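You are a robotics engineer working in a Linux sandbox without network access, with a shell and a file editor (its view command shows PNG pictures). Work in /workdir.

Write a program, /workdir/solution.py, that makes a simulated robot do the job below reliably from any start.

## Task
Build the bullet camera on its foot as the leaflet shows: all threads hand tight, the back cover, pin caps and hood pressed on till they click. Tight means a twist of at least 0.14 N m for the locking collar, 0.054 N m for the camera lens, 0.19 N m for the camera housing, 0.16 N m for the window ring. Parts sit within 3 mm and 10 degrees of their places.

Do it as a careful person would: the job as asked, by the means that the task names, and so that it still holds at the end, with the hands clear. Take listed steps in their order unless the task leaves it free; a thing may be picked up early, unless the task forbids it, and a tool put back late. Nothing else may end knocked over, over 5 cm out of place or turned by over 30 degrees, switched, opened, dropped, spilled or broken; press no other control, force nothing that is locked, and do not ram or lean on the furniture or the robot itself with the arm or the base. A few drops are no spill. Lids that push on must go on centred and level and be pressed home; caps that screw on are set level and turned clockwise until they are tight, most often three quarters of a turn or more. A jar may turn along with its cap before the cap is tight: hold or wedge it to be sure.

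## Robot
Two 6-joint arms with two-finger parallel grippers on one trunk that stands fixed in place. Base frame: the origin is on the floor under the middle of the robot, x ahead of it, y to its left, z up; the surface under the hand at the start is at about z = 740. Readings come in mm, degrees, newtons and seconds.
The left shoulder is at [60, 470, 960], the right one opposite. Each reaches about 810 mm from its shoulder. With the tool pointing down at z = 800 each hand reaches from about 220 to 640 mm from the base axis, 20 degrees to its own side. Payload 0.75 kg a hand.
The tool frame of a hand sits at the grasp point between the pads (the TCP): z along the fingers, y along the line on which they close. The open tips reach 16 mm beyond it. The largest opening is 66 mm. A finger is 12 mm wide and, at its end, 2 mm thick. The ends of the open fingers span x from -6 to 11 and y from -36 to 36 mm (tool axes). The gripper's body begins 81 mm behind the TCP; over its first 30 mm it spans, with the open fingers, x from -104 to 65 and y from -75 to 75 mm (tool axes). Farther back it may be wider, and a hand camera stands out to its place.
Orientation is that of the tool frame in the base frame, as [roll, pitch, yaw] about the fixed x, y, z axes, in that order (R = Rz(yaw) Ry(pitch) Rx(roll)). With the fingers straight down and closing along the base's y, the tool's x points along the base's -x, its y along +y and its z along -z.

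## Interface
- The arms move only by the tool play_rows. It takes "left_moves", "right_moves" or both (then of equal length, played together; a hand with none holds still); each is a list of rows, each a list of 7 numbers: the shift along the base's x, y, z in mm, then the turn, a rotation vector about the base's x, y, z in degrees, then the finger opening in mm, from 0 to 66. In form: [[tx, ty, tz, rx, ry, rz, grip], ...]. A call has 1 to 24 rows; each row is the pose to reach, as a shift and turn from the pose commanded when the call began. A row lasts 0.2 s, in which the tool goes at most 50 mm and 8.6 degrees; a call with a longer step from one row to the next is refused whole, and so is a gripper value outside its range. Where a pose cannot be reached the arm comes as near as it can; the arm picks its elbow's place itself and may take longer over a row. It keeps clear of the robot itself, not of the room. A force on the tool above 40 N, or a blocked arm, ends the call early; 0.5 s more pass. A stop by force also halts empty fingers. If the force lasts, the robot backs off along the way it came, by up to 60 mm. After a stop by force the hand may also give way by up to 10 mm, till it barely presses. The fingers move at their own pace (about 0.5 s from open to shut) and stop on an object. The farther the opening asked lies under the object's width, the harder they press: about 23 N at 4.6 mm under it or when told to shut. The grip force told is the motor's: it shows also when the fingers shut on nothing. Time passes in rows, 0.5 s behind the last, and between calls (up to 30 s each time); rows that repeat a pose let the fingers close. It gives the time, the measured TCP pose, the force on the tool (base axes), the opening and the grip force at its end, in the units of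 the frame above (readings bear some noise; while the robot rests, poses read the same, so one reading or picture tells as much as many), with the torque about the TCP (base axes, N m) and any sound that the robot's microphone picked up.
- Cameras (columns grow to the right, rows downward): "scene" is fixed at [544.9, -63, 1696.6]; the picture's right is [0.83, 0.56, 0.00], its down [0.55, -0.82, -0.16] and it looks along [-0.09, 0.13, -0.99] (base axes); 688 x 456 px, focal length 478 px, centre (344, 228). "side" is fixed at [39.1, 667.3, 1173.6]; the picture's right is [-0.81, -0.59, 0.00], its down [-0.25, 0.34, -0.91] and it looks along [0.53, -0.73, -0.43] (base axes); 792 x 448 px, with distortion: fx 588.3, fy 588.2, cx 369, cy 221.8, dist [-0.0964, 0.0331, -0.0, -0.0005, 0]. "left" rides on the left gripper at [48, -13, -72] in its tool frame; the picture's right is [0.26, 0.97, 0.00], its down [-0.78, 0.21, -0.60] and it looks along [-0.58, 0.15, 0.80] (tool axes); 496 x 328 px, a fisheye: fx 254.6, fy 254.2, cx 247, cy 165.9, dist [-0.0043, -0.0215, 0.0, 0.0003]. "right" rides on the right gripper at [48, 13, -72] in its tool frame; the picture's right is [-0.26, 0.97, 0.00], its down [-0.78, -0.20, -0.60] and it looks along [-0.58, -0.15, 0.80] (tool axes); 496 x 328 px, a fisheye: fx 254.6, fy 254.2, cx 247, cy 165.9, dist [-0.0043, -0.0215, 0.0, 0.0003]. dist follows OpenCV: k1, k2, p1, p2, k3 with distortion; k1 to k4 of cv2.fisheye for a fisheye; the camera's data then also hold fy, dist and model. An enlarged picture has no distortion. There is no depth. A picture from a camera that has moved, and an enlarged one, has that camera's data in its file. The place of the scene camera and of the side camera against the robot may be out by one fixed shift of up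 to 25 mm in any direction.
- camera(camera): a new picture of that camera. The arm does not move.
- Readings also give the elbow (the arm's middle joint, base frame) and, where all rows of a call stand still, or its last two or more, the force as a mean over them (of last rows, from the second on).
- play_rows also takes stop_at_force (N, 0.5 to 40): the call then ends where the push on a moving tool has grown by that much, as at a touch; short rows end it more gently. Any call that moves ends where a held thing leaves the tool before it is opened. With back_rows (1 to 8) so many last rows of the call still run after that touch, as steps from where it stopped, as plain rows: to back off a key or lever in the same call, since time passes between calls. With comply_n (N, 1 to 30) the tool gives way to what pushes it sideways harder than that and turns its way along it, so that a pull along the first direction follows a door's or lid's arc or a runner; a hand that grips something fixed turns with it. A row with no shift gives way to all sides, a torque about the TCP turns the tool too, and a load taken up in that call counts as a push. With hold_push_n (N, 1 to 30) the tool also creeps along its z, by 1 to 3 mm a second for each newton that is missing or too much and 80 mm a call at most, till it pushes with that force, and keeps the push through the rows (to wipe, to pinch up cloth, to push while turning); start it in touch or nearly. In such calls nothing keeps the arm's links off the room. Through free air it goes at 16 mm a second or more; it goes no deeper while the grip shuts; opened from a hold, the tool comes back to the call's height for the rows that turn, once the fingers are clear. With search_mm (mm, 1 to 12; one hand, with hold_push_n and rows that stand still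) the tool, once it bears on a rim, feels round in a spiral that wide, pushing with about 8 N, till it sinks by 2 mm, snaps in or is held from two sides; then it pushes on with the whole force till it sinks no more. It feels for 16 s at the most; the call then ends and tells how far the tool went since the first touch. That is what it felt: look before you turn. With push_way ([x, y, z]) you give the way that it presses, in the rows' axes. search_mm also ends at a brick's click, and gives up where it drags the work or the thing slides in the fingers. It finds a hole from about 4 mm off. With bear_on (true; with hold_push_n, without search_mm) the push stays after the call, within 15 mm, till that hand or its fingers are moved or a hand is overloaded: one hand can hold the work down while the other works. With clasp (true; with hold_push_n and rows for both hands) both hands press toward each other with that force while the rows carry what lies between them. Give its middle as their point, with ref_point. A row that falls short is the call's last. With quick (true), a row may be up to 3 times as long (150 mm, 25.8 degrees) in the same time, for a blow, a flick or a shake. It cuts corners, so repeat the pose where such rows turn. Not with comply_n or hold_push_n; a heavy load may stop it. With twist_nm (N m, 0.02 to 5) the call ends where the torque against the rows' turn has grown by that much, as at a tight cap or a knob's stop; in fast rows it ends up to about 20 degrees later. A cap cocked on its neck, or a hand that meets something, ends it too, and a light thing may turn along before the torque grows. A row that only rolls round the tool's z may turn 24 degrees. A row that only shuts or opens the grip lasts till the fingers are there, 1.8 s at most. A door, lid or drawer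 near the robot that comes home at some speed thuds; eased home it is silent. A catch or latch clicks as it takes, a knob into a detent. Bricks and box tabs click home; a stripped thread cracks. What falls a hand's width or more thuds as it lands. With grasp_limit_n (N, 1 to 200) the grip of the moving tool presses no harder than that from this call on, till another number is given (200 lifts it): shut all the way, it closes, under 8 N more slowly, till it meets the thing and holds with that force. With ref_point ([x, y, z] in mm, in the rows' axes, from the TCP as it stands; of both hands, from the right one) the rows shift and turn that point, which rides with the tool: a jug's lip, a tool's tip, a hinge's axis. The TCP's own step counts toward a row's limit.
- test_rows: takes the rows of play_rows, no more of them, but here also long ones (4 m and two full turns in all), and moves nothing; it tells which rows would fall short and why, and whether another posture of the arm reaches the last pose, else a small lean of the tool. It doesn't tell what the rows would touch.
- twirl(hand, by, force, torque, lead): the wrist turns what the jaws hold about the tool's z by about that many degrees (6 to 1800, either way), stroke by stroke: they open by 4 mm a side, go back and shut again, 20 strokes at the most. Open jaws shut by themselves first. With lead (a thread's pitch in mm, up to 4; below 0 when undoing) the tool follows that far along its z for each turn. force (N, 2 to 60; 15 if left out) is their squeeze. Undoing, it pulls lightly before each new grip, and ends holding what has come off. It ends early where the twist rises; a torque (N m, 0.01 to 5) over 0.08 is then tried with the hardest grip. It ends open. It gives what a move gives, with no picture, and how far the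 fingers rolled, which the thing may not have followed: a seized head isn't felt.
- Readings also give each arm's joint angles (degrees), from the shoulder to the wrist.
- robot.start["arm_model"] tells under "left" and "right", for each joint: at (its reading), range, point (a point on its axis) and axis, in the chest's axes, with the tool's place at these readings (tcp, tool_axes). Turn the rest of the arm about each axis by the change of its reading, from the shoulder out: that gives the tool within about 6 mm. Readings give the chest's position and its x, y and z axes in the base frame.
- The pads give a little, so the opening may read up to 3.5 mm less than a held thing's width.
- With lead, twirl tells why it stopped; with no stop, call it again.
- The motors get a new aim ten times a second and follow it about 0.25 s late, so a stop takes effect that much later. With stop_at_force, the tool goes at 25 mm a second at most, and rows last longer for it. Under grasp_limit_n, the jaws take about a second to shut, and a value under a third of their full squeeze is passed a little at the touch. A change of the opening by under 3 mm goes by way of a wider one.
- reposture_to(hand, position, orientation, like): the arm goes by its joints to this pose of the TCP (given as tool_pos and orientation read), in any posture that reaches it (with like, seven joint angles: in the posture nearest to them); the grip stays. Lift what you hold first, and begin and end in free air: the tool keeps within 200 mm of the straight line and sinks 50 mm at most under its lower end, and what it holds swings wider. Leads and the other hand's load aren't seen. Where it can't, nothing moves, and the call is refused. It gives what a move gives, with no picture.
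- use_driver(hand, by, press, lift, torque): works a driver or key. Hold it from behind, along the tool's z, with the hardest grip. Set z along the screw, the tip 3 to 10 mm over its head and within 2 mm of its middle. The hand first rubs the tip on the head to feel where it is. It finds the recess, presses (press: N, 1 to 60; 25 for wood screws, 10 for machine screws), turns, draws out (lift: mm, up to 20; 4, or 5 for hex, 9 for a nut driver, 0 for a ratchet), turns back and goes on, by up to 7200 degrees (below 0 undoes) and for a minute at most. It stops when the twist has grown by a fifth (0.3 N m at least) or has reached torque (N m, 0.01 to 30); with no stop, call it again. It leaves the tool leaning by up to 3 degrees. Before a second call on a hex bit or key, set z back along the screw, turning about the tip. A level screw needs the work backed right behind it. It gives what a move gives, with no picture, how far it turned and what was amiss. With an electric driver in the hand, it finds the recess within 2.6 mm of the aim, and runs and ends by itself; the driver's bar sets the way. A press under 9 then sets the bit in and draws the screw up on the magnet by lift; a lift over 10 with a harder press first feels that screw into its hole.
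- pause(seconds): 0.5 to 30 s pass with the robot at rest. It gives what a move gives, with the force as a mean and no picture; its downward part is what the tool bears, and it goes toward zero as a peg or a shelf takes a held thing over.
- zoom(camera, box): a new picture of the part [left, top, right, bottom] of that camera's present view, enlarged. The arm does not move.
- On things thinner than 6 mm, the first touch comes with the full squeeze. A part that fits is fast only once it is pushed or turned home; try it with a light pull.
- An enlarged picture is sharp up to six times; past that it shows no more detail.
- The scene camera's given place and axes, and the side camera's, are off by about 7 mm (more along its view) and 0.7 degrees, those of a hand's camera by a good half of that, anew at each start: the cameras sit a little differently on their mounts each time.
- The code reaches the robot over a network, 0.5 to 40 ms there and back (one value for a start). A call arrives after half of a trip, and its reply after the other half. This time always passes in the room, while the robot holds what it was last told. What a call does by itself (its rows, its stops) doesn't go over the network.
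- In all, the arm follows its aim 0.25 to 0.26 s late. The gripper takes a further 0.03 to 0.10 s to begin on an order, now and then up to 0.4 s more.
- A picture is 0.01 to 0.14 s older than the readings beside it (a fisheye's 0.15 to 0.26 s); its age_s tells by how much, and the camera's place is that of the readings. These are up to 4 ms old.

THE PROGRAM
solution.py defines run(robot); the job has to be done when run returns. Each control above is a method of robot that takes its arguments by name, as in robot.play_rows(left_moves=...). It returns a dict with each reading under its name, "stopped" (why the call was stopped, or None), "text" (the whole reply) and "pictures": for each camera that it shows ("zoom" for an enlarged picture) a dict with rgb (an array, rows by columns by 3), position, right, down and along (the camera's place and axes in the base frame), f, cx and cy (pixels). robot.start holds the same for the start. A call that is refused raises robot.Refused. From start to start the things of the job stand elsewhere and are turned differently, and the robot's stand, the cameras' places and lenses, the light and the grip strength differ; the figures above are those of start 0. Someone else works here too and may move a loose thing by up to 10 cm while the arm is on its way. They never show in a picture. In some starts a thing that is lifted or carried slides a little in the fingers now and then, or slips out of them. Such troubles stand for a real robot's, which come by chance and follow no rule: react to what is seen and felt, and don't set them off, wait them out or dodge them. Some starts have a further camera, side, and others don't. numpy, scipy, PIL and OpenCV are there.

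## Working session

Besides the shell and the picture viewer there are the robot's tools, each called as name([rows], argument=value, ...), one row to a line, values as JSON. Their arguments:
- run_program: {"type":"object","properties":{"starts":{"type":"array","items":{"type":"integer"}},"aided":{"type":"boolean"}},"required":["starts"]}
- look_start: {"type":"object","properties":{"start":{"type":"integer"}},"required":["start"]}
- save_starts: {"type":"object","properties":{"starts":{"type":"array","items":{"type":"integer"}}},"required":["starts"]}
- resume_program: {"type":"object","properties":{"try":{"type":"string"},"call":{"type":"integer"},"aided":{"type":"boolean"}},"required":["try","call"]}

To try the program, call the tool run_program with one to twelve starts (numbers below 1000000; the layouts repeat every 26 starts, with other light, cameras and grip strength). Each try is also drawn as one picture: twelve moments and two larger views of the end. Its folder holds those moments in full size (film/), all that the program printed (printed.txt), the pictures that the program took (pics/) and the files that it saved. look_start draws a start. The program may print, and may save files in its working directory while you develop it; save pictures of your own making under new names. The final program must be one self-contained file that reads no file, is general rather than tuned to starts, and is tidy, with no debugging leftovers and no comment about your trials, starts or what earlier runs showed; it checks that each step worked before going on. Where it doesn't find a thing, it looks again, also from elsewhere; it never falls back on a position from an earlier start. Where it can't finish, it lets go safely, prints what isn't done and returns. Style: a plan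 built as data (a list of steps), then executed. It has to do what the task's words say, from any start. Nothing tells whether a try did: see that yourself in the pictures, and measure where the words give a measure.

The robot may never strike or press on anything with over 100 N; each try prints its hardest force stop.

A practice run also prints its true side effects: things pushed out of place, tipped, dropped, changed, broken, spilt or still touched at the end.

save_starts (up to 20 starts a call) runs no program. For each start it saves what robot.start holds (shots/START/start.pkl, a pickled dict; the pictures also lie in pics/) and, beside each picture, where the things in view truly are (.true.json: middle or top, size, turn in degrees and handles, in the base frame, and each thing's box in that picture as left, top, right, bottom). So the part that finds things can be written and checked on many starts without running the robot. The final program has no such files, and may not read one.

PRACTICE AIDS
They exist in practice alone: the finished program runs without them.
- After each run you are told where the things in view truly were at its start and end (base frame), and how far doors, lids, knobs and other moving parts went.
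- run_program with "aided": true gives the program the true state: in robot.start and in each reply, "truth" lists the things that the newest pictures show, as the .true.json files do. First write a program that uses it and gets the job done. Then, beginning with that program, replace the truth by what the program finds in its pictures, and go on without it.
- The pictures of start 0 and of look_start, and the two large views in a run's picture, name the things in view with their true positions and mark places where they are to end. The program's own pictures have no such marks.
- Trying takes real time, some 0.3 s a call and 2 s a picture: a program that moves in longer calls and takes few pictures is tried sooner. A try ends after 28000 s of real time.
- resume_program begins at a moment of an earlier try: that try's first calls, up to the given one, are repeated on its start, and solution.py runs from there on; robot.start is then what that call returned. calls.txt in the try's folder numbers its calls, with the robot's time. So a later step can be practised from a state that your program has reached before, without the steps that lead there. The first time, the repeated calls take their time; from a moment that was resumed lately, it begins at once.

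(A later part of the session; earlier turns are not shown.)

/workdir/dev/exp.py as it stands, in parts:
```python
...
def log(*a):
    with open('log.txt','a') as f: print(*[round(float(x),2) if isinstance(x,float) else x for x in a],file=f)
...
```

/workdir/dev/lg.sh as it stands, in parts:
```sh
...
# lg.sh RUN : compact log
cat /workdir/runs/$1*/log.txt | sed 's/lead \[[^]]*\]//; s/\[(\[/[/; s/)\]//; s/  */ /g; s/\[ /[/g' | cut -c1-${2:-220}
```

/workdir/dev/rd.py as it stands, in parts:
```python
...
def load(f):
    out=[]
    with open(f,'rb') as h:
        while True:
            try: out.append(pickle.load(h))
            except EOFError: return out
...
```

```bash
cd /workdir; python - <<'E'
import json
for s in range(26):
    D={}
    for cam in ('scene','left','right','side'):
        try: J=json.load(open(f'/workdir/shots/{s}/pics/000_{cam}.true.json'))
        except: continue
        L=J if isinstance(J,list) else [v for v in J.values() if isinstance(v,list)][0]
        for t in L:
            if isinstance(t,dict) and 'centre' in t: D[t['name'],tuple(t['centre'])]=t
    print(s,len(D),[(t['name'].split()[-1],t['tilt']) for t in D.values() if t.get('tilt',0)>3],end=' | ')
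E
```

```text
0 16 [('collar', 39), ('housing', 12)] | 1 16 [('collar', 41), ('cap', 88)] | 2 16 [] | 3 16 [('cap', 88)] | 4 16 [('cover', 45), ('lens', 90), ('cap', 90), ('housing', 16)] | 5 16 [] | 6 16 [('spacer', 90), ('collar', 41), ('ring', 19)] | 7 16 [('housing', 11), ('hood', 14)] | 8 16 [('ring', 21)] | 9 16 [] | 10 16 [('cap', 88)] | 11 16 [('collar', 27)] | 12 16 [] | 13 16 [('ring', 19)] | 14 16 [('housing', 17)] | 15 16 [('spacer', 90)] | 16 16 [] | 17 16 [('collar', 25), ('ring', 16)] | 18 14 [] | 19 16 [('housing', 13)] | 20 16 [('collar', 20)] | 21 16 [] | 22 16 [] | 23 16 [('hood', 10)] | 24 16 [('collar', 32)] | 25 16 [] | 
```

run_program(starts=[2,9,21], aided=true)

```text
start 2: the program ran to its end; ended at 326 s after 205 calls; force stops 0; side effects: none; picture: runs/027_start2/film.png
truly, at the start (base frame, mm): sealing ring middle [575.0, 251.0, 760.0], turned -90.0 degrees; power board middle [485.0, 255.0, 763.0], turned -90.0 degrees; sensor board middle [395.0, 255.0, 763.0], turned -90.0 degrees; infrared board middle [395.0, 175.0, 762.0], turned -90.0 degrees; short spacer middle [354.0, 287.0, 755.0], turned 67.0 degrees; short spacer middle [610.0, -89.0, 755.0], turned -68.0 degrees; short spacer middle [491.0, -38.0, 755.0], turned -168.0 degrees; short spacer middle [353.0, 65.0, 755.0], turned -36.0 degrees; locking collar middle [538.0, -119.0, 756.0], turned -149.0 degrees; back cover middle [613.0, 113.0, 788.0], turned -88.0 degrees; camera lens middle [463.0, -140.0, 763.0], turned 60.0 degrees; pin cap middle [340.0, -168.0, 756.0], turned -104.0 degrees; pin cap middle [455.0, 31.0, 756.0], turned 123.0 degrees; camera housing middle [325.0, -219.0, 777.0], turned 92.0 degrees; window ring middle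 [322.0, -39.0, 758.0], turned 133.0 degrees; sun hood middle [562.0, -191.0, 773.0], turned -105.0 degrees
truly, at the end (base frame, mm): sealing ring middle [575.0, 251.0, 760.0], turned -90.0 degrees; power board middle [485.0, 255.0, 763.0], turned -90.0 degrees; sensor board middle [395.0, 255.0, 763.0], turned -90.0 degrees; infrared board middle [395.0, 175.0, 762.0], turned -90.0 degrees; short spacer middle [354.0, 287.0, 755.0], turned 67.0 degrees; short spacer middle [610.0, -89.0, 755.0], turned -68.0 degrees; short spacer middle [491.0, -38.0, 755.0], turned -168.0 degrees; short spacer middle [353.0, 65.0, 755.0], turned -36.0 degrees; locking collar middle [530.0, 20.0, 786.0], turned -88.0 degrees; back cover middle [621.0, 99.0, 780.0], turned 39.0 degrees; camera lens middle [463.0, -140.0, 763.0], turned 60.0 degrees; pin cap middle [340.0, -168.0, 756.0], turned -104.0 degrees; pin cap middle [455.0, 31.0, 756.0], turned 123.0 degrees; camera housing middle [325.0, -219.0, 777.0], turned 92.0 degrees; window ring middle [322.0, -39.0, 758.0], turned 133.0 degrees; sun hood middle [562.0, -191.0, 773.0], turned -105.0 degrees

start 9: the program ran to its end; ended at 346 s after 258 calls; force stops 0; side effects: cam back is still touched; picture: runs/027_start9/film.png
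truly, at the start (base frame, mm): sealing ring middle [575.0, 251.0, 760.0], turned -90.0 degrees; power board middle [485.0, 255.0, 763.0], turned -90.0 degrees; sensor board middle [395.0, 255.0, 763.0], turned -90.0 degrees; infrared board middle [395.0, 175.0, 762.0], turned -90.0 degrees; short spacer middle [476.0, 0.0, 755.0], turned 23.0 degrees; short spacer middle [462.0, 140.0, 755.0], turned -97.0 degrees; short spacer middle [614.0, 192.0, 755.0], turned 20.0 degrees; short spacer middle [347.0, 96.0, 755.0], turned -21.0 degrees; locking collar middle [330.0, 2.0, 756.0], turned 167.0 degrees; back cover middle [322.0, 174.0, 788.0], turned 20.0 degrees; camera lens middle [413.0, -113.0, 763.0], turned -51.0 degrees; pin cap middle [445.0, 167.0, 756.0], turned 155.0 degrees; pin cap middle [301.0, -175.0, 746.0], turned -172.0 degrees; camera housing middle [331.0, -94.0, 777.0], turned -17.0 degrees; window ring middle [597.0, -105.0, 758.0], turned -60.0 degrees; sun hood middle [383.0, -263.0, 773.0], turned 79.0 degrees
truly, at the end (base frame, mm): sealing ring middle [576.0, 251.0, 760.0], turned -90.0 degrees; power board middle [486.0, 255.0, 763.0], turned -90.0 degrees; sensor board middle [396.0, 255.0, 763.0], turned -90.0 degrees; infrared board middle [396.0, 175.0, 762.0], turned -90.0 degrees; short spacer middle [477.0, 0.0, 755.0], turned 23.0 degrees; short spacer middle [463.0, 140.0, 755.0], turned -97.0 degrees; short spacer middle [615.0, 192.0, 755.0], turned 20.0 degrees; locking collar middle [531.0, 19.0, 786.0], turned 121.0 degrees; back cover middle [533.0, 18.0, 836.0], turned -90.0 degrees; camera lens middle [413.0, -113.0, 763.0], turned -51.0 degrees; pin cap middle [446.0, 167.0, 756.0], turned 155.0 degrees;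 pin cap middle [301.0, -175.0, 746.0], turned -172.0 degrees; camera housing middle [331.0, -94.0, 777.0], turned -17.0 degrees; window ring middle [597.0, -105.0, 758.0], turned -60.0 degrees; sun hood middle [383.0, -263.0, 773.0], turned 79.0 degrees; camera foot middle [531.0, 19.0, 771.0], turned -90.0 degrees

start 21: the program ran to its end; ended at 807 s after 576 calls; force stops 0; side effects: none; picture: runs/027_start21/film.png
truly, at the start (base frame, mm): sealing ring middle [575.0, 251.0, 760.0], turned -90.0 degrees; power board middle [485.0, 255.0, 763.0], turned -90.0 degrees; sensor board middle [395.0, 255.0, 763.0], turned -90.0 degrees; infrared board middle [395.0, 175.0, 762.0], turned -90.0 degrees; short spacer middle [420.0, -133.0, 755.0], turned 68.0 degrees; short spacer middle [298.0, -112.0, 745.0], turned 72.0 degrees; short spacer middle [293.0, 138.0, 745.0], turned 36.0 degrees; short spacer middle [481.0, -95.0, 755.0], turned 33.0 degrees; locking collar middle [420.0, 40.0, 756.0], turned 176.0 degrees; back cover middle [622.0, 72.0, 788.0], turned -33.0 degrees; camera lens middle [570.0, -275.0, 763.0], turned 26.0 degrees; pin cap middle [329.0, -140.0, 756.0], turned -148.0 degrees; pin cap middle [525.0, 136.0, 756.0], turned -96.0 degrees; camera housing middle [463.0, -271.0, 777.0], turned -156.0 degrees; window ring middle [377.0, -225.0, 758.0], turned -79.0 degrees; sun hood middle [565.0, -215.0, 773.0], turned -90.0 degrees
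truly, at the end (base frame, mm): sealing ring middle [530.0, 19.0, 808.0], turned -140.0 degrees; power board middle [529.0, 20.0, 822.0], turned -89.0 degrees; sensor board middle [532.0, 19.0, 837.0], turned -89.0 degrees; infrared board middle [395.0, 175.0, 762.0], turned -90.0 degrees; short spacer middle [530.0, 2.0, 824.0], turned 158.0 degrees; short spacer middle [530.0, 36.0, 842.0], turned 113.0 degrees; short spacer middle [529.0, 36.0, 824.0], turned 158.0 degrees; short spacer middle [530.0, 2.0, 842.0], turned 9.0 degrees; locking collar middle [530.0, 19.0, 786.0], turned -130.0 degrees; back cover middle [530.0, 19.0, 814.0], turned -89.0 degrees; camera lens middle [538.0, 19.0, 848.0], turned 70.0 degrees; pin cap middle [329.0, -140.0, 756.0], turned -148.0 degrees; pin cap middle [525.0, 136.0, 756.0], turned -96.0 degrees; camera housing middle [463.0, -271.0, 777.0], turned -156.0 degrees; window ring middle [377.0, -225.0, 758.0], turned -79.0 degrees; sun hood middle [565.0, -215.0, 773.0], turned -90.0 degrees
```

```bash
cd /workdir; for s in 2 9 21; do echo "#### $s"; grep -v '^sight\|^fingers\|^errors\|^centre\|^lower' runs/027_start$s/log.txt | sed 's/  */ /g; s/\[ /[/g' | cut -c1-200 | tail -n 25; done
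```

```text
#### 2
CHECKPOINT s1 call 188 t 306.3
===== 1 cover
plan cover direct 1.75 best 1.75 left lean 30 goal [0. 0. 26.] yaw 0 t 306.3
seen v31 cover 0.94/270 [-0.69 0.64 -0.4 0.31 0.1 0.29] at [82.3 93.6 -0.4] tilt 0.3 TRUE 83 93 0.0 y2 t0
settled [-0.16 -0.09 -1.92]
closed 47.5
STOPPED stopped in row 7 (left hand): the held thing left the tool; the commanded pose is now the measured one
Traceback (most recent call last):
 File "solution.py", line 1523, in run
 try: run2(Spy(robot))
 ~~~~^^^^^^^^^^^^
 File "solution.py", line 1571, in run2
 b.put_on(step,min(c,key=lambda p:norm(p.T[:2,3]-np.multiply(step.at,8)-(-100,0))))
 ~~~~~~~~^^^^^^^^^^^^^^^^^^^^^^^^^^^^^^^^^^^^^^^^^^^^^^^^^^^^^^^^^^^^^^^^^^^^^^^^^^
 File "solution.py", line 1414, in put_on
 seen = self.insert(arm, step, seat)
 File "solution.py", line 1342, in insert
 view = self.hover(arm, lift(step.entry - step.seat) @ seat, 9)
 File "solution.py", line 1239, in hover
 self.travel(arm, lift(clearance) @ goal @ inv(arm.hold))
 ~~~~~~~~~~~^^^^^^^^^^^^^^^^^^^^^^^^^^^^^^^^^^^^^^^^^^^^^
 File "solution.py", line 1107, in travel
 raise Trouble("the arm was stopped on its way")
ck.Trouble: the arm was stopped on its way

#### 9
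held v30 cover 0.84/273 [-0.03 0.05 0.02 0.05 0.06 0.06] at [-1.4 2.4 46.8] tilt 0.6 TRUE 0 2 47.0 y0 t1
stack v30 0.91/149 [0.53 -0.35 0.01 0.15 0.15 0.07] at [0.5 -0.3 30. ] tilt 0.2 
held v31 cover 0.83/277 [-1.46 1.05 0.05 1.69 2.26 0.32] at [1.4 -1.8 40.4] tilt 2.8 TRUE 4 -3 41.0 y0 t3
inserted 12.08 [0.86 -1.51 14.41 1.77 1.84 0.5 ]
held v32 cover 0.82/278 [-0.2 0.11 0.05 0.13 0.26 -0.01] at [1.1 -0.4 51.8] tilt 0.4 TRUE 2 -1 52.0 y0 t1
stack v32 0.85/213 [0.54 -0.65 -0.28 0.02 -0.17 -0.04] at [0.5 -0.7 29.7] tilt 0.2 
held v33 cover 0.81/281 [-1.04 0.74 0. 1.27 1.57 0.33] at [1.2 -1.6 39.9] tilt 1.7 TRUE 3 -3 40.0 y0 t2
inserted 12.14 [0.65 -0.94 14.19 1.03 1.46 0.55]
held v34 cover 0.84/285 [-0.25 0.15 0.07 0.18 0.34 0.01] at [0.3 0.2 49.5] tilt 0.3 TRUE 2 0 50.0 y0 t1
stack v34 0.88/214 [0.33 -0.49 -0.41 0.05 -0.12 -0.05] at [0.3 -0.5 29.6] tilt 0.1 
held v35 cover 0.79/282 [-0.5 0.47 -0.05 0.71 0.78 0.11] at [1.1 -1.8 40.1] tilt 0.4 TRUE 2 -2 40.0 y0 t1
inserted 12.08 [0.79 -1.31 14.51 0.13 0.49 0.1 ]
Traceback (most recent call last):
 File "solution.py", line 1523, in run
 try: run2(Spy(robot))
 ~~~~^^^^^^^^^^^^
 File "solution.py", line 1571, in run2
 b.put_on(step,min(c,key=lambda p:norm(p.T[:2,3]-np.multiply(step.at,8)-(-100,0))))
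 ~~~~~~~~^^^^^^^^^^^^^^^^^^^^^^^^^^^^^^^^^^^^^^^^^^^^^^^^^^^^^^^^^^^^^^^^^^^^^^^^^^
 File "solution.py", line 1414, in put_on
 seen = self.insert(arm, step, seat)
 File "solution.py", line 1353, in insert
 raise Trouble(f"the {step.kind} does not go in")
ck.Trouble: the cover does not go in

#### 21
screwed v80 lens 0.95/82 [-0.21 -0.1 -0.27 0.03 -0.1 0. ] at [0.3 -0.8 85.1] tilt 0.5 TRUE 1 0 85.0 y5 t0
stroke 8 84.89 None [0.02 0.05 0.18] TRUE 1 -4 86.0 y-96 t4
stack v81 0.86/120 [0.7 -0.81 0.28 0.03 -0.37 -0. ] at [0.7 -0.8 79.9] tilt 0.4 
screwed v81 lens 0.88/83 [-0.13 -0.07 -0.33 0.07 -0.09 0. ] at [0.5 -0.9 84.8] tilt 0.5 TRUE 1 0 84.0 y-96 t0
stroke 9 84.56 None [0.05 0.03 0.15] TRUE 1 -2 84.0 y165 t1
stack v82 0.87/115 [0.68 -0.75 0.18 0.1 -0.36 -0. ] at [0.7 -0.8 79.8] tilt 0.4 
screwed v82 lens 0.90/83 [-0.18 -0.09 -0.23 0.07 -0.11 0. ] at [0.5 -0.9 84.5] tilt 0.5 TRUE 1 0 84.0 y165 t0
stroke 10 84.33 None [0.03 -0.04 0.11] TRUE 8 -1 84.0 y160 t26
stack v83 0.23/126 [-0.44 -1.79 -0.79 0.02 0.04 -0. ] at [-0.4 -1.8 78.8] tilt 0.0 
Traceback (most recent call last):
 File "solution.py", line 1523, in run
 try: run2(Spy(robot))
 ~~~~^^^^^^^^^^^^
 File "solution.py", line 1571, in run2
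 b.put_on(step,min(c,key=lambda p:norm(p.T[:2,3]-np.multiply(step.at,8)-(-100,0))))
 ~~~~~~~~^^^^^^^^^^^^^^^^^^^^^^^^^^^^^^^^^^^^^^^^^^^^^^^^^^^^^^^^^^^^^^^^^^^^^^^^^^
 File "solution.py", line 1425, in put_on
 self.screw(part, step)
 ~~~~~~~~~~^^^^^^^^^^^^
 File "solution.py", line 1393, in screw
 stack = self.sight_stack(view, step.onto)
 File "solution.py", line 1297, in sight_stack
 raise Trouble("the camera's body is not where it was")
ck.Trouble: the camera's body is not where it was
```

```bash
cd /workdir; cat > dev/lg.sh <<'E'
#!/bin/bash
# lg.sh DIR FROM TO [filter-out regex] : compact log between steps
awk -v a="$2" -v b="$3" '/^=====/{on=($2>=a&&$2<b)} on' /workdir/runs/$1/log.txt | grep -v "${4:-^NONE}" | grep -v '^ *[~^]*$' | sed 's/  */ /g; s/\[ /[/g; s/ \]/]/g' | cut -c1-190
E
dev/lg.sh 027_start9 1 2 '^ ' | head -70
```

```text
===== 1 cover
plan cover direct 1.15 best 1.15 left lean 25 goal [0. 0. 26.] yaw 0 t 250.9
seen v27 cover 0.93/282 [-1.27 -0.81 -0.04 -0.17 0.06 -0.04] at [-209.3 153.2 -0.] tilt 0.2 TRUE -208 154 0.0 y110 t0
settled [-0.18 -0.36 1.13]
closed 47.4
held v28 cover 0.86/273 [-0.06 -0.1 -0.41 -0.41 -0.3 0.11] at [2.1 1.4 49.3] tilt 0.8 TRUE 3 1 50.0 y0 t1
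stack v28 0.86/196 [-0.11 0.11 -0.26 0.03 -0.15 -0.06] at [-0.1 0.1 29.7] tilt 0.2 
centre [2.23 1.27 7.55]
centre [1.87 1.5 5.57]
centre [0.72 0.48 3.87]
centre [0.62 0.48 3.57]
centre [0.51 0.58 2.97]
centre [0.35 0.75 2.68]
centre [0.51 0.29 2.57]
centre [-0.27 0.59 1.54]
centre [0.16 0.62 3.28]
centre [0.36 0.52 3.28]
centre [0.75 0.69 3.31]
centre [0.57 0.59 3.32]
lower [0.83 -0.39 15.96] [5.4 -6.6 0.7]
lower [0.49 0.05 13.87] [-12.1 12.8 0.8]
lower [0.32 0.13 12.28] [-15.5 13.8 2.8]
lower [0.42 -0.07 12.28] [-11.6 10.9 3.1]
lower [0.68 -0.34 12.17] [-11.7 12. 3.5]
lower [0.78 -0.74 12.07] [-14.8 14.7 3.7]
held v29 cover 0.80/273 [-0.17 0.13 -0.03 0.22 0.26 0.2] at [1.1 -1.3 40.3] tilt 0.6 TRUE 2 -2 40.0 y1 t1
inserted 12.07 [1.18 -1.37 14.61 -0.32 0.71 0.9]
held v30 cover 0.84/273 [-0.03 0.05 0.02 0.05 0.06 0.06] at [-1.4 2.4 46.8] tilt 0.6 TRUE 0 2 47.0 y0 t1
stack v30 0.91/149 [0.53 -0.35 0.01 0.15 0.15 0.07] at [0.5 -0.3 30.] tilt 0.2 
centre [-1.9 2.75 4.81]
centre [-0.47 1.57 3.09]
centre [-0.57 1.47 3.19]
centre [-0.57 1.37 3.19]
centre [-0.56 1.17 3.18]
centre [-0.2 0.9 3.08]
centre [-0.55 0.81 1.26]
centre [2.04 -1.45 5.34]
centre [0.5 0.4 4.73]
centre [-0.41 -0.82 5.04]
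centre [0.56 -0.46 5.8]
centre [0.3 -0.19 5.91]
lower [1.1 -1.06 19.76] [11.3 -11.9 -0.9]
lower [0.04 0.18 19.42] [6.9 -7.2 -3.5]
lower [0.16 -0.24 15.09] [13.8 -11.4 -1.7]
lower [1.29 -1.45 15.44] [10.4 -9.2 -0.3]
lower [0.22 -0.42 12.55] [8.3 -6.4 -0.9]
lower [1.09 -0.6 12.15] [8.4 -8.4 2.3]
lower [1.4 -0.85 12.14] [10.4 -10.1 2.7]
lower [1.79 -1.33 12.09] [12.3 -11.8 3.3]
lower [1.92 -1.62 12.08] [11.1 -12.8 4.9]
held v31 cover 0.83/277 [-1.46 1.05 0.05 1.69 2.26 0.32] at [1.4 -1.8 40.4] tilt 2.8 TRUE 4 -3 41.0 y0 t3
inserted 12.08 [0.86 -1.51 14.41 1.77 1.84 0.5]
held v32 cover 0.82/278 [-0.2 0.11 0.05 0.13 0.26 -0.01] at [1.1 -0.4 51.8] tilt 0.4 TRUE 2 -1 52.0 y0 t1
stack v32 0.85/213 [0.54 -0.65 -0.28 0.02 -0.17 -0.04] at [0.5 -0.7 29.7] tilt 0.2 
centre [0.57 0.23 10.07]
centre [-0.95 0.19 3.7]
centre [-1.11 0.37 3.21]
centre [-1.11 0.37 2.61]
centre [-1.29 0.01 1.98]
centre [-1.37 0.01 1.8]
centre [-0.8 0.83 0.56]
centre [1.04 0.74 5.78]
centre [-0.99 -0.97 2.39]
centre [-0.3 -0.34 2.26]
lower [-0.12 0.28 12.2] [-3.2 3.8 2.7]
lower [0.58 -0.36 12.27] [-3. 3. 5.5]
lower [0.87 -0.5 12.16] [-3.5 3.1 6.7]
lower [1.01 -0.57 12.14] [-6.1 5. 6.9]
held v33 cover 0.81/281 [-1.04 0.74 0. 1.27 1.57 0.33] at [1.2 -1.6 39.9] tilt 1.7 TRUE 3 -3 40.0 y0 t2
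inserted 12.14 [0.65 -0.94 14.19 1.03 1.46 0.55]
```

```bash
cd /workdir; dev/lg.sh 027_start21 0 9 '^centre\|^lower\|^stack\|^screwed\|^CHECK\|^closed\|^settled'
```

```text
===== 0 collar
plan collar direct 2.46 best 2.46 left lean 30 goal [0. 0. 30.] yaw -40 t 51.2
seen v11 collar 0.74/160 [-0.38 0.33 -0.63 0.45 -0.32 -0.] at [-110.4 20.3 -0.6] tilt 0.6 TRUE -110 20 0.0 y-94 t0
held v12 collar 0.68/136 [-0.04 -0.1 -0.2 -0.5 -0.42 0.02] at [-1.1 2.6 47.6] tilt 0.7 TRUE -1 3 48.0 y-40 t1
held v13 collar 0.87/130 [-0.11 0.3 0.19 0.2 0.13 -0.04] at [-0.7 0.2 35.8] tilt 0.7 TRUE 0 0 36.0 y-40 t1
inserted -0.24 [-0.41 -0.15 6.29 -0.1 0.89 0.12]
put v14 collar 0.78/146 [0.15 -0.05 -1.43 0.49 0.22 0.] at [-0.2 0.1 34.4] tilt 0.5 TRUE 0 0 35.0 y-40 t0
strokes left 35 0 -90
stroke 0 34.64 None [0.07 0.05 0.14] TRUE 0 0 34.0 y-131 t0
stroke 1 34.27 None [0.02 0.07 0.17] TRUE 0 -1 34.0 y139 t1
stroke 2 33.91 None [0. 0.06 0.17] TRUE 0 -1 34.0 y49 t1
stroke 3 33.52 None [0. -0.03 0.14] TRUE 0 -1 34.0 y-41 t1
stroke 4 33.13 None [0.09 -0.06 0.16] TRUE 0 0 33.0 y-131 t1
stroke 5 32.74 None [0.05 -0.01 0.16] TRUE 0 -1 33.0 y139 t1
stroke 6 32.37 None [0.06 0.04 0.18] TRUE 0 0 32.0 y49 t0
stroke 7 32.0 None [0.1 -0.04 0.13] TRUE 0 0 32.0 y-41 t0
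stroke 8 31.58 None [0.01 -0.03 0.14] TRUE 0 0 31.0 y-132 t0
stroke 9 31.19 None [-0.08 0.03 0.15] TRUE -1 0 32.0 y137 t2
stroke 10 30.8 None [0.03 0.03 0.17] TRUE 0 0 31.0 y47 t0
STOPPED stopped in row 18 (left hand): the torque grew by the amount asked; the commanded pose is now the measured one
stroke 11 30.43 stopped in row 18 (left hand): the torque grew by the amount asked; the commanded pose is now the measured one [0.13 0.11 -0.25] TRUE 0 -1 31.0 y-41 t1
===== 1 cover
plan cover direct 4.2 best 4.2 left lean 40 goal [0. 0. 26.] yaw 0 t 247.8
seen v27 cover 0.91/197 [-0.14 0.47 0.27 0.14 -0.16 0.18] at [91.9 52.5 0.3] tilt 0.2 TRUE 92 52 0.0 y57 t0
held v28 cover 0.87/311 [0.56 -0.07 -0.38 -0.27 -1.03 -0.08] at [-0.2 0.2 50.] tilt 1.1 TRUE 0 0 50.0 y0 t1
held v29 cover 0.90/292 [-0.04 0. -0.04 0.02 0.04 -0.04] at [-0.9 0.5 27.5] tilt 0.8 TRUE -1 0 27.0 y1 t1
inserted -0.95 [-0.58 0.34 1.52 -0.03 -0.68 1.61]
HEARD snap
press 3 [-0.23 1.38 0.08] [2. 0.1 6.3] snap
put v30 cover 0.89/299 [-0.07 0.22 0.05 -0.81 -0.28 0.58] at [-0.9 0.6 25.9] tilt 0.4 TRUE 0 0 26.0 y1 t0
===== 2 seal
plan seal direct 3.83 best 3.83 left lean 30 goal [0. 0. 56.] yaw -50 t 285.6
seen v31 seal 1.00/218 [0.21 1.01 -0.09 0.15 -0.2 0.] at [45.2 232. 7.9] tilt 0.3 TRUE 45 231 8.0 y0 t0
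held v32 seal 0.59/187 [-0.25 -0.24 1.83 -0.05 -0.97 0.04] at [-1.9 -2.7 80.2] tilt 0.9 TRUE -1 -3 78.0 y-50 t4
held v33 seal 0.91/92 [0.38 0.24 -2.43 3.44 3.58 -0.03] at [-0.1 -0.3 59.2] tilt 4.0 TRUE 0 -1 60.0 y-50 t4
inserted 0.66 [0.87 -1.04 3.26 3.19 2.54 -0.47]
put v34 seal 0.80/98 [0.1 -0.3 -0.44 -0.44 0.76 -0.] at [-0.5 -0.5 55.3] tilt 0.7 TRUE 0 -1 56.0 y-50 t0
===== 3 power
plan power direct 3.01 best 3.01 left lean 30 goal [0. 0. 67.] yaw 0 t 315.8
seen v35 power 0.94/213 [-0.44 0.89 0.24 0.05 -0.15 0.21] at [-45.4 235.9 8.2] tilt 0.2 TRUE -45 235 8.0 y0 t0
held v36 power 0.92/171 [-0.17 0.47 0.45 -0.69 0.87 -0.13] at [-4.5 0.1 105.5] tilt 1.6 TRUE -4 -1 105.0 y-1 t2
held v37 power 0.88/147 [-0.06 0.06 -0.05 0.52 0.53 0.04] at [0.1 -0.2 74.6] tilt 2.2 TRUE 1 -1 74.0 y0 t3
inserted -0.49 [-0.12 0.3 7.85 0.34 2.11 -0.35]
put v38 power 0.93/178 [0.42 0.5 0.74 -0.02 0.04 0.27] at [0.4 0. 67.2] tilt 0.3 TRUE 1 0 67.0 y0 t0
===== 4 spacer
plan spacer direct 4.15 best 4.15 right lean 35 goal [0. -17. 68.6] yaw -120 t 355.4
seen v39 spacer 0.66/88 [-1.39 1.21 0.88 -0.18 -0.04 -0.] at [-111.4 -151.8 0.4] tilt 0.2 TRUE -110 -153 -0.5 y158 t0
held v40 spacer 0.80/45 [0.61 0.36 1.81 2.04 -2.71 0.02] at [3.4 -18.8 111.3] tilt 3.7 TRUE 3 -19 111.5 y-119 t0
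held v41 spacer 0.87/45 [-0.34 -0.23 0.19 -0.34 0.62 -0.01] at [0.8 -19.1 109.] tilt 0.7 TRUE 1 -19 108.5 y-119 t3
held v42 spacer 0.67/33 [-0.01 0. -0.22 -3.5 2.75 -0.04] at [0.2 -18.1 85.8] tilt 5.6 TRUE 0 -18 85.5 y-119 t4
inserted 0.64 [0.57 0.26 17.3 -4. 3.9 0.43]
put v43 spacer 0.93/81 [-0.14 -0.59 1. 0.83 -1.46 0.01] at [-0.1 -18.6 70.] tilt 1.8 TRUE 0 -18 68.5 y-118 t0
===== 5 spacer
plan spacer direct 3.13 best 3.13 left lean 25 goal [0. 17. 68.6] yaw -110 t 402.0
seen v44 spacer 0.79/89 [-0.42 0.46 -0.03 0.09 0.17 0.] at [-237.4 118.5 -10.5] tilt 0.2 TRUE -237 118 -10.5 y126 t0
held v45 spacer 0.73/30 [-0.63 0.61 -1.19 1.01 1.06 0.] at [-0.3 18.8 107.7] tilt 0.8 TRUE 0 19 108.5 y-109 t1
held v46 spacer 0.82/22 [0.22 -0.13 -0.12 -1.4 -1.97 0.01] at [0.4 16.2 82.9] tilt 0.6 TRUE 0 16 83.5 y-109 t1
inserted -2.33 [0.48 -0.14 14.87 -0.55 -0.4 0.86]
put v47 spacer 0.91/81 [-0.51 0.29 1.32 -0.81 -1.59 -0.] at [-0.9 16.7 69.5] tilt 2.1 TRUE 0 16 68.5 y-109 t0
===== 6 sensor
plan sensor direct 4.15 best 4.15 left lean 35 goal [0. 0. 79.6] yaw 0 t 449.0
seen v48 sensor 0.92/204 [-0.22 0.84 -0.15 -0.26 -0.21 0.06] at [-135.2 235.8 7.9] tilt 0.3 TRUE -135 235 8.0 y0 t0
held v49 sensor 0.83/169 [0.03 -0.02 0.39 -0.81 1.59 0.34] at [-5.2 -1.2 105.9] tilt 2.4 TRUE -5 -1 106.0 y0 t3
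held v50 sensor 0.88/169 [-0.1 0.15 -0.05 0.32 0.54 -0.12] at [2.4 -1.4 114.9] tilt 0.5 TRUE 3 -2 115.0 y0 t1
held v51 sensor 0.85/135 [-0.02 0.13 0.08 0.01 -0.07 0.27] at [0.3 -0.9 82.4] tilt 0.7 TRUE 1 -1 82.0 y0 t1
inserted -0.45 [0.58 -0.55 3.35 0.51 0.48 -0.1]
put v52 sensor 0.85/170 [0.31 0.13 0.74 -0.48 -0.23 -0.09] at [0.2 -0.6 79.8] tilt 0.4 TRUE 1 -1 80.0 y1 t0
===== 7 spacer
plan spacer direct 4.3 best 4.3 right lean 35 goal [0. -17. 81.2] yaw 80 t 485.9
seen v53 spacer 0.57/87 [0.63 0.28 0.99 0.09 0.18 -0.] at [-48.4 -114.7 0.5] tilt 0.2 TRUE -49 -115 -0.5 y123 t0
held v54 spacer 0.91/45 [0.18 0.19 0.76 -0.46 0.85 0.] at [0.5 -16.5 109.5] tilt 1.0 TRUE 1 -16 108.5 y71 t1
held v55 spacer 0.80/40 [-0.03 -0.04 -0.06 -0.49 0.28 0.01] at [0.2 -18.9 89.5] tilt 2.2 TRUE 1 -18 88.5 y71 t1
inserted -0.39 [0.22 -0.28 7.93 -1.37 1.76 -0.09]
put v56 spacer 0.90/78 [-0.12 -0.31 0.77 0.97 -1.49 0.01] at [0.2 -18.5 81.9] tilt 1.8 TRUE 1 -18 81.5 y73 t0
===== 8 spacer
plan spacer direct 4.28 best 4.28 left lean 25 goal [0. 17. 81.2] yaw -160 t 521.2
seen v57 spacer 0.82/89 [-1.13 1.75 0.56 -0.04 -0.04 -0.] at [-233.1 -130.2 -9.9] tilt 0.1 TRUE -232 -132 -10.5 y162 t0
held v58 spacer 1.00/28 [0.65 -0.51 -0.4 -1.29 -2.01 0.02] at [1.6 18.9 114.8] tilt 2.8 TRUE 2 19 114.5 y-158 t0
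held v59 spacer 0.96/28 [0.25 -0.14 -0.29 0.07 -0.07 0.01] at [-0.1 15.4 108.3] tilt 0.3 TRUE 1 15 108.5 y-159 t3
held v60 spacer 0.86/22 [-0.02 0.07 -0.02 0.63 0.49 -0.] at [-0.5 15.9 88.9] tilt 1.6 TRUE 0 15 88.5 y-159 t4
inserted -1.67 [-0.34 -0.51 7.57 1.38 0.9 0.29]
put v61 spacer 0.94/80 [-0.78 -0.12 1.19 -0.57 -1.51 -0.] at [-0.7 16.2 82.2] tilt 2.0 TRUE 0 16 81.5 y-157 t0
```

```bash
cd /workdir; ls; ls src dev; wc -l src/*.py dev/*.py
```

```text
__pycache__
dev
pics
runs
shots
solution.py
src
start0
dev:
__pycache__
build.py
cal1.py
draw.py
exp.py
fing1.py
fing2.py
fitplay.py
kin.py
kin2.py
kin3.py
lg.sh
lib.py
loc1.py
m1.py
mk.sh
mont.py
plant.py
plot.py
prof.py
rd.py
resid.py
ser.py
show.py
tab.py
x_a.py
x_b.py
x_base.py
x_c.py
x_d.py
x_play.py

src:
a_maths.py
b_shapes.py
c_parts.py
d_vision.py
e_kinematics.py
f_calibration.py
g_gripper.py
h_arm.py
i_bench.py
j_planning.py
k_handling.py
l_fitting.py
m_plan.py
    87 src/a_maths.py
   158 src/b_shapes.py
    97 src/c_parts.py
   153 src/d_vision.py
    60 src/e_kinematics.py
    88 src/f_calibration.py
    44 src/g_gripper.py
   199 src/h_arm.py
    85 src/i_bench.py
    71 src/j_planning.py
   199 src/k_handling.py
   163 src/l_fitting.py
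    21 src/m_plan.py
     8 dev/build.py
    51 dev/cal1.py
    22 dev/draw.py
    73 dev/exp.py
    31 dev/fing1.py
    55 dev/fing2.py
    29 dev/fitplay.py
   115 dev/kin.py
    29 dev/kin2.py
    46 dev/kin3.py
  1449 dev/lib.py
    44 dev/loc1.py
    12 dev/m1.py
    14 dev/mont.py
    40 dev/plant.py
    18 dev/plot.py
    27 dev/prof.py
    13 dev/rd.py
    47 dev/resid.py
    19 dev/ser.py
    11 dev/show.py
    10 dev/tab.py
     8 dev/x_a.py
    14 dev/x_b.py
    36 dev/x_base.py
     7 dev/x_c.py
    16 dev/x_d.py
    26 dev/x_play.py
  3695 total
```

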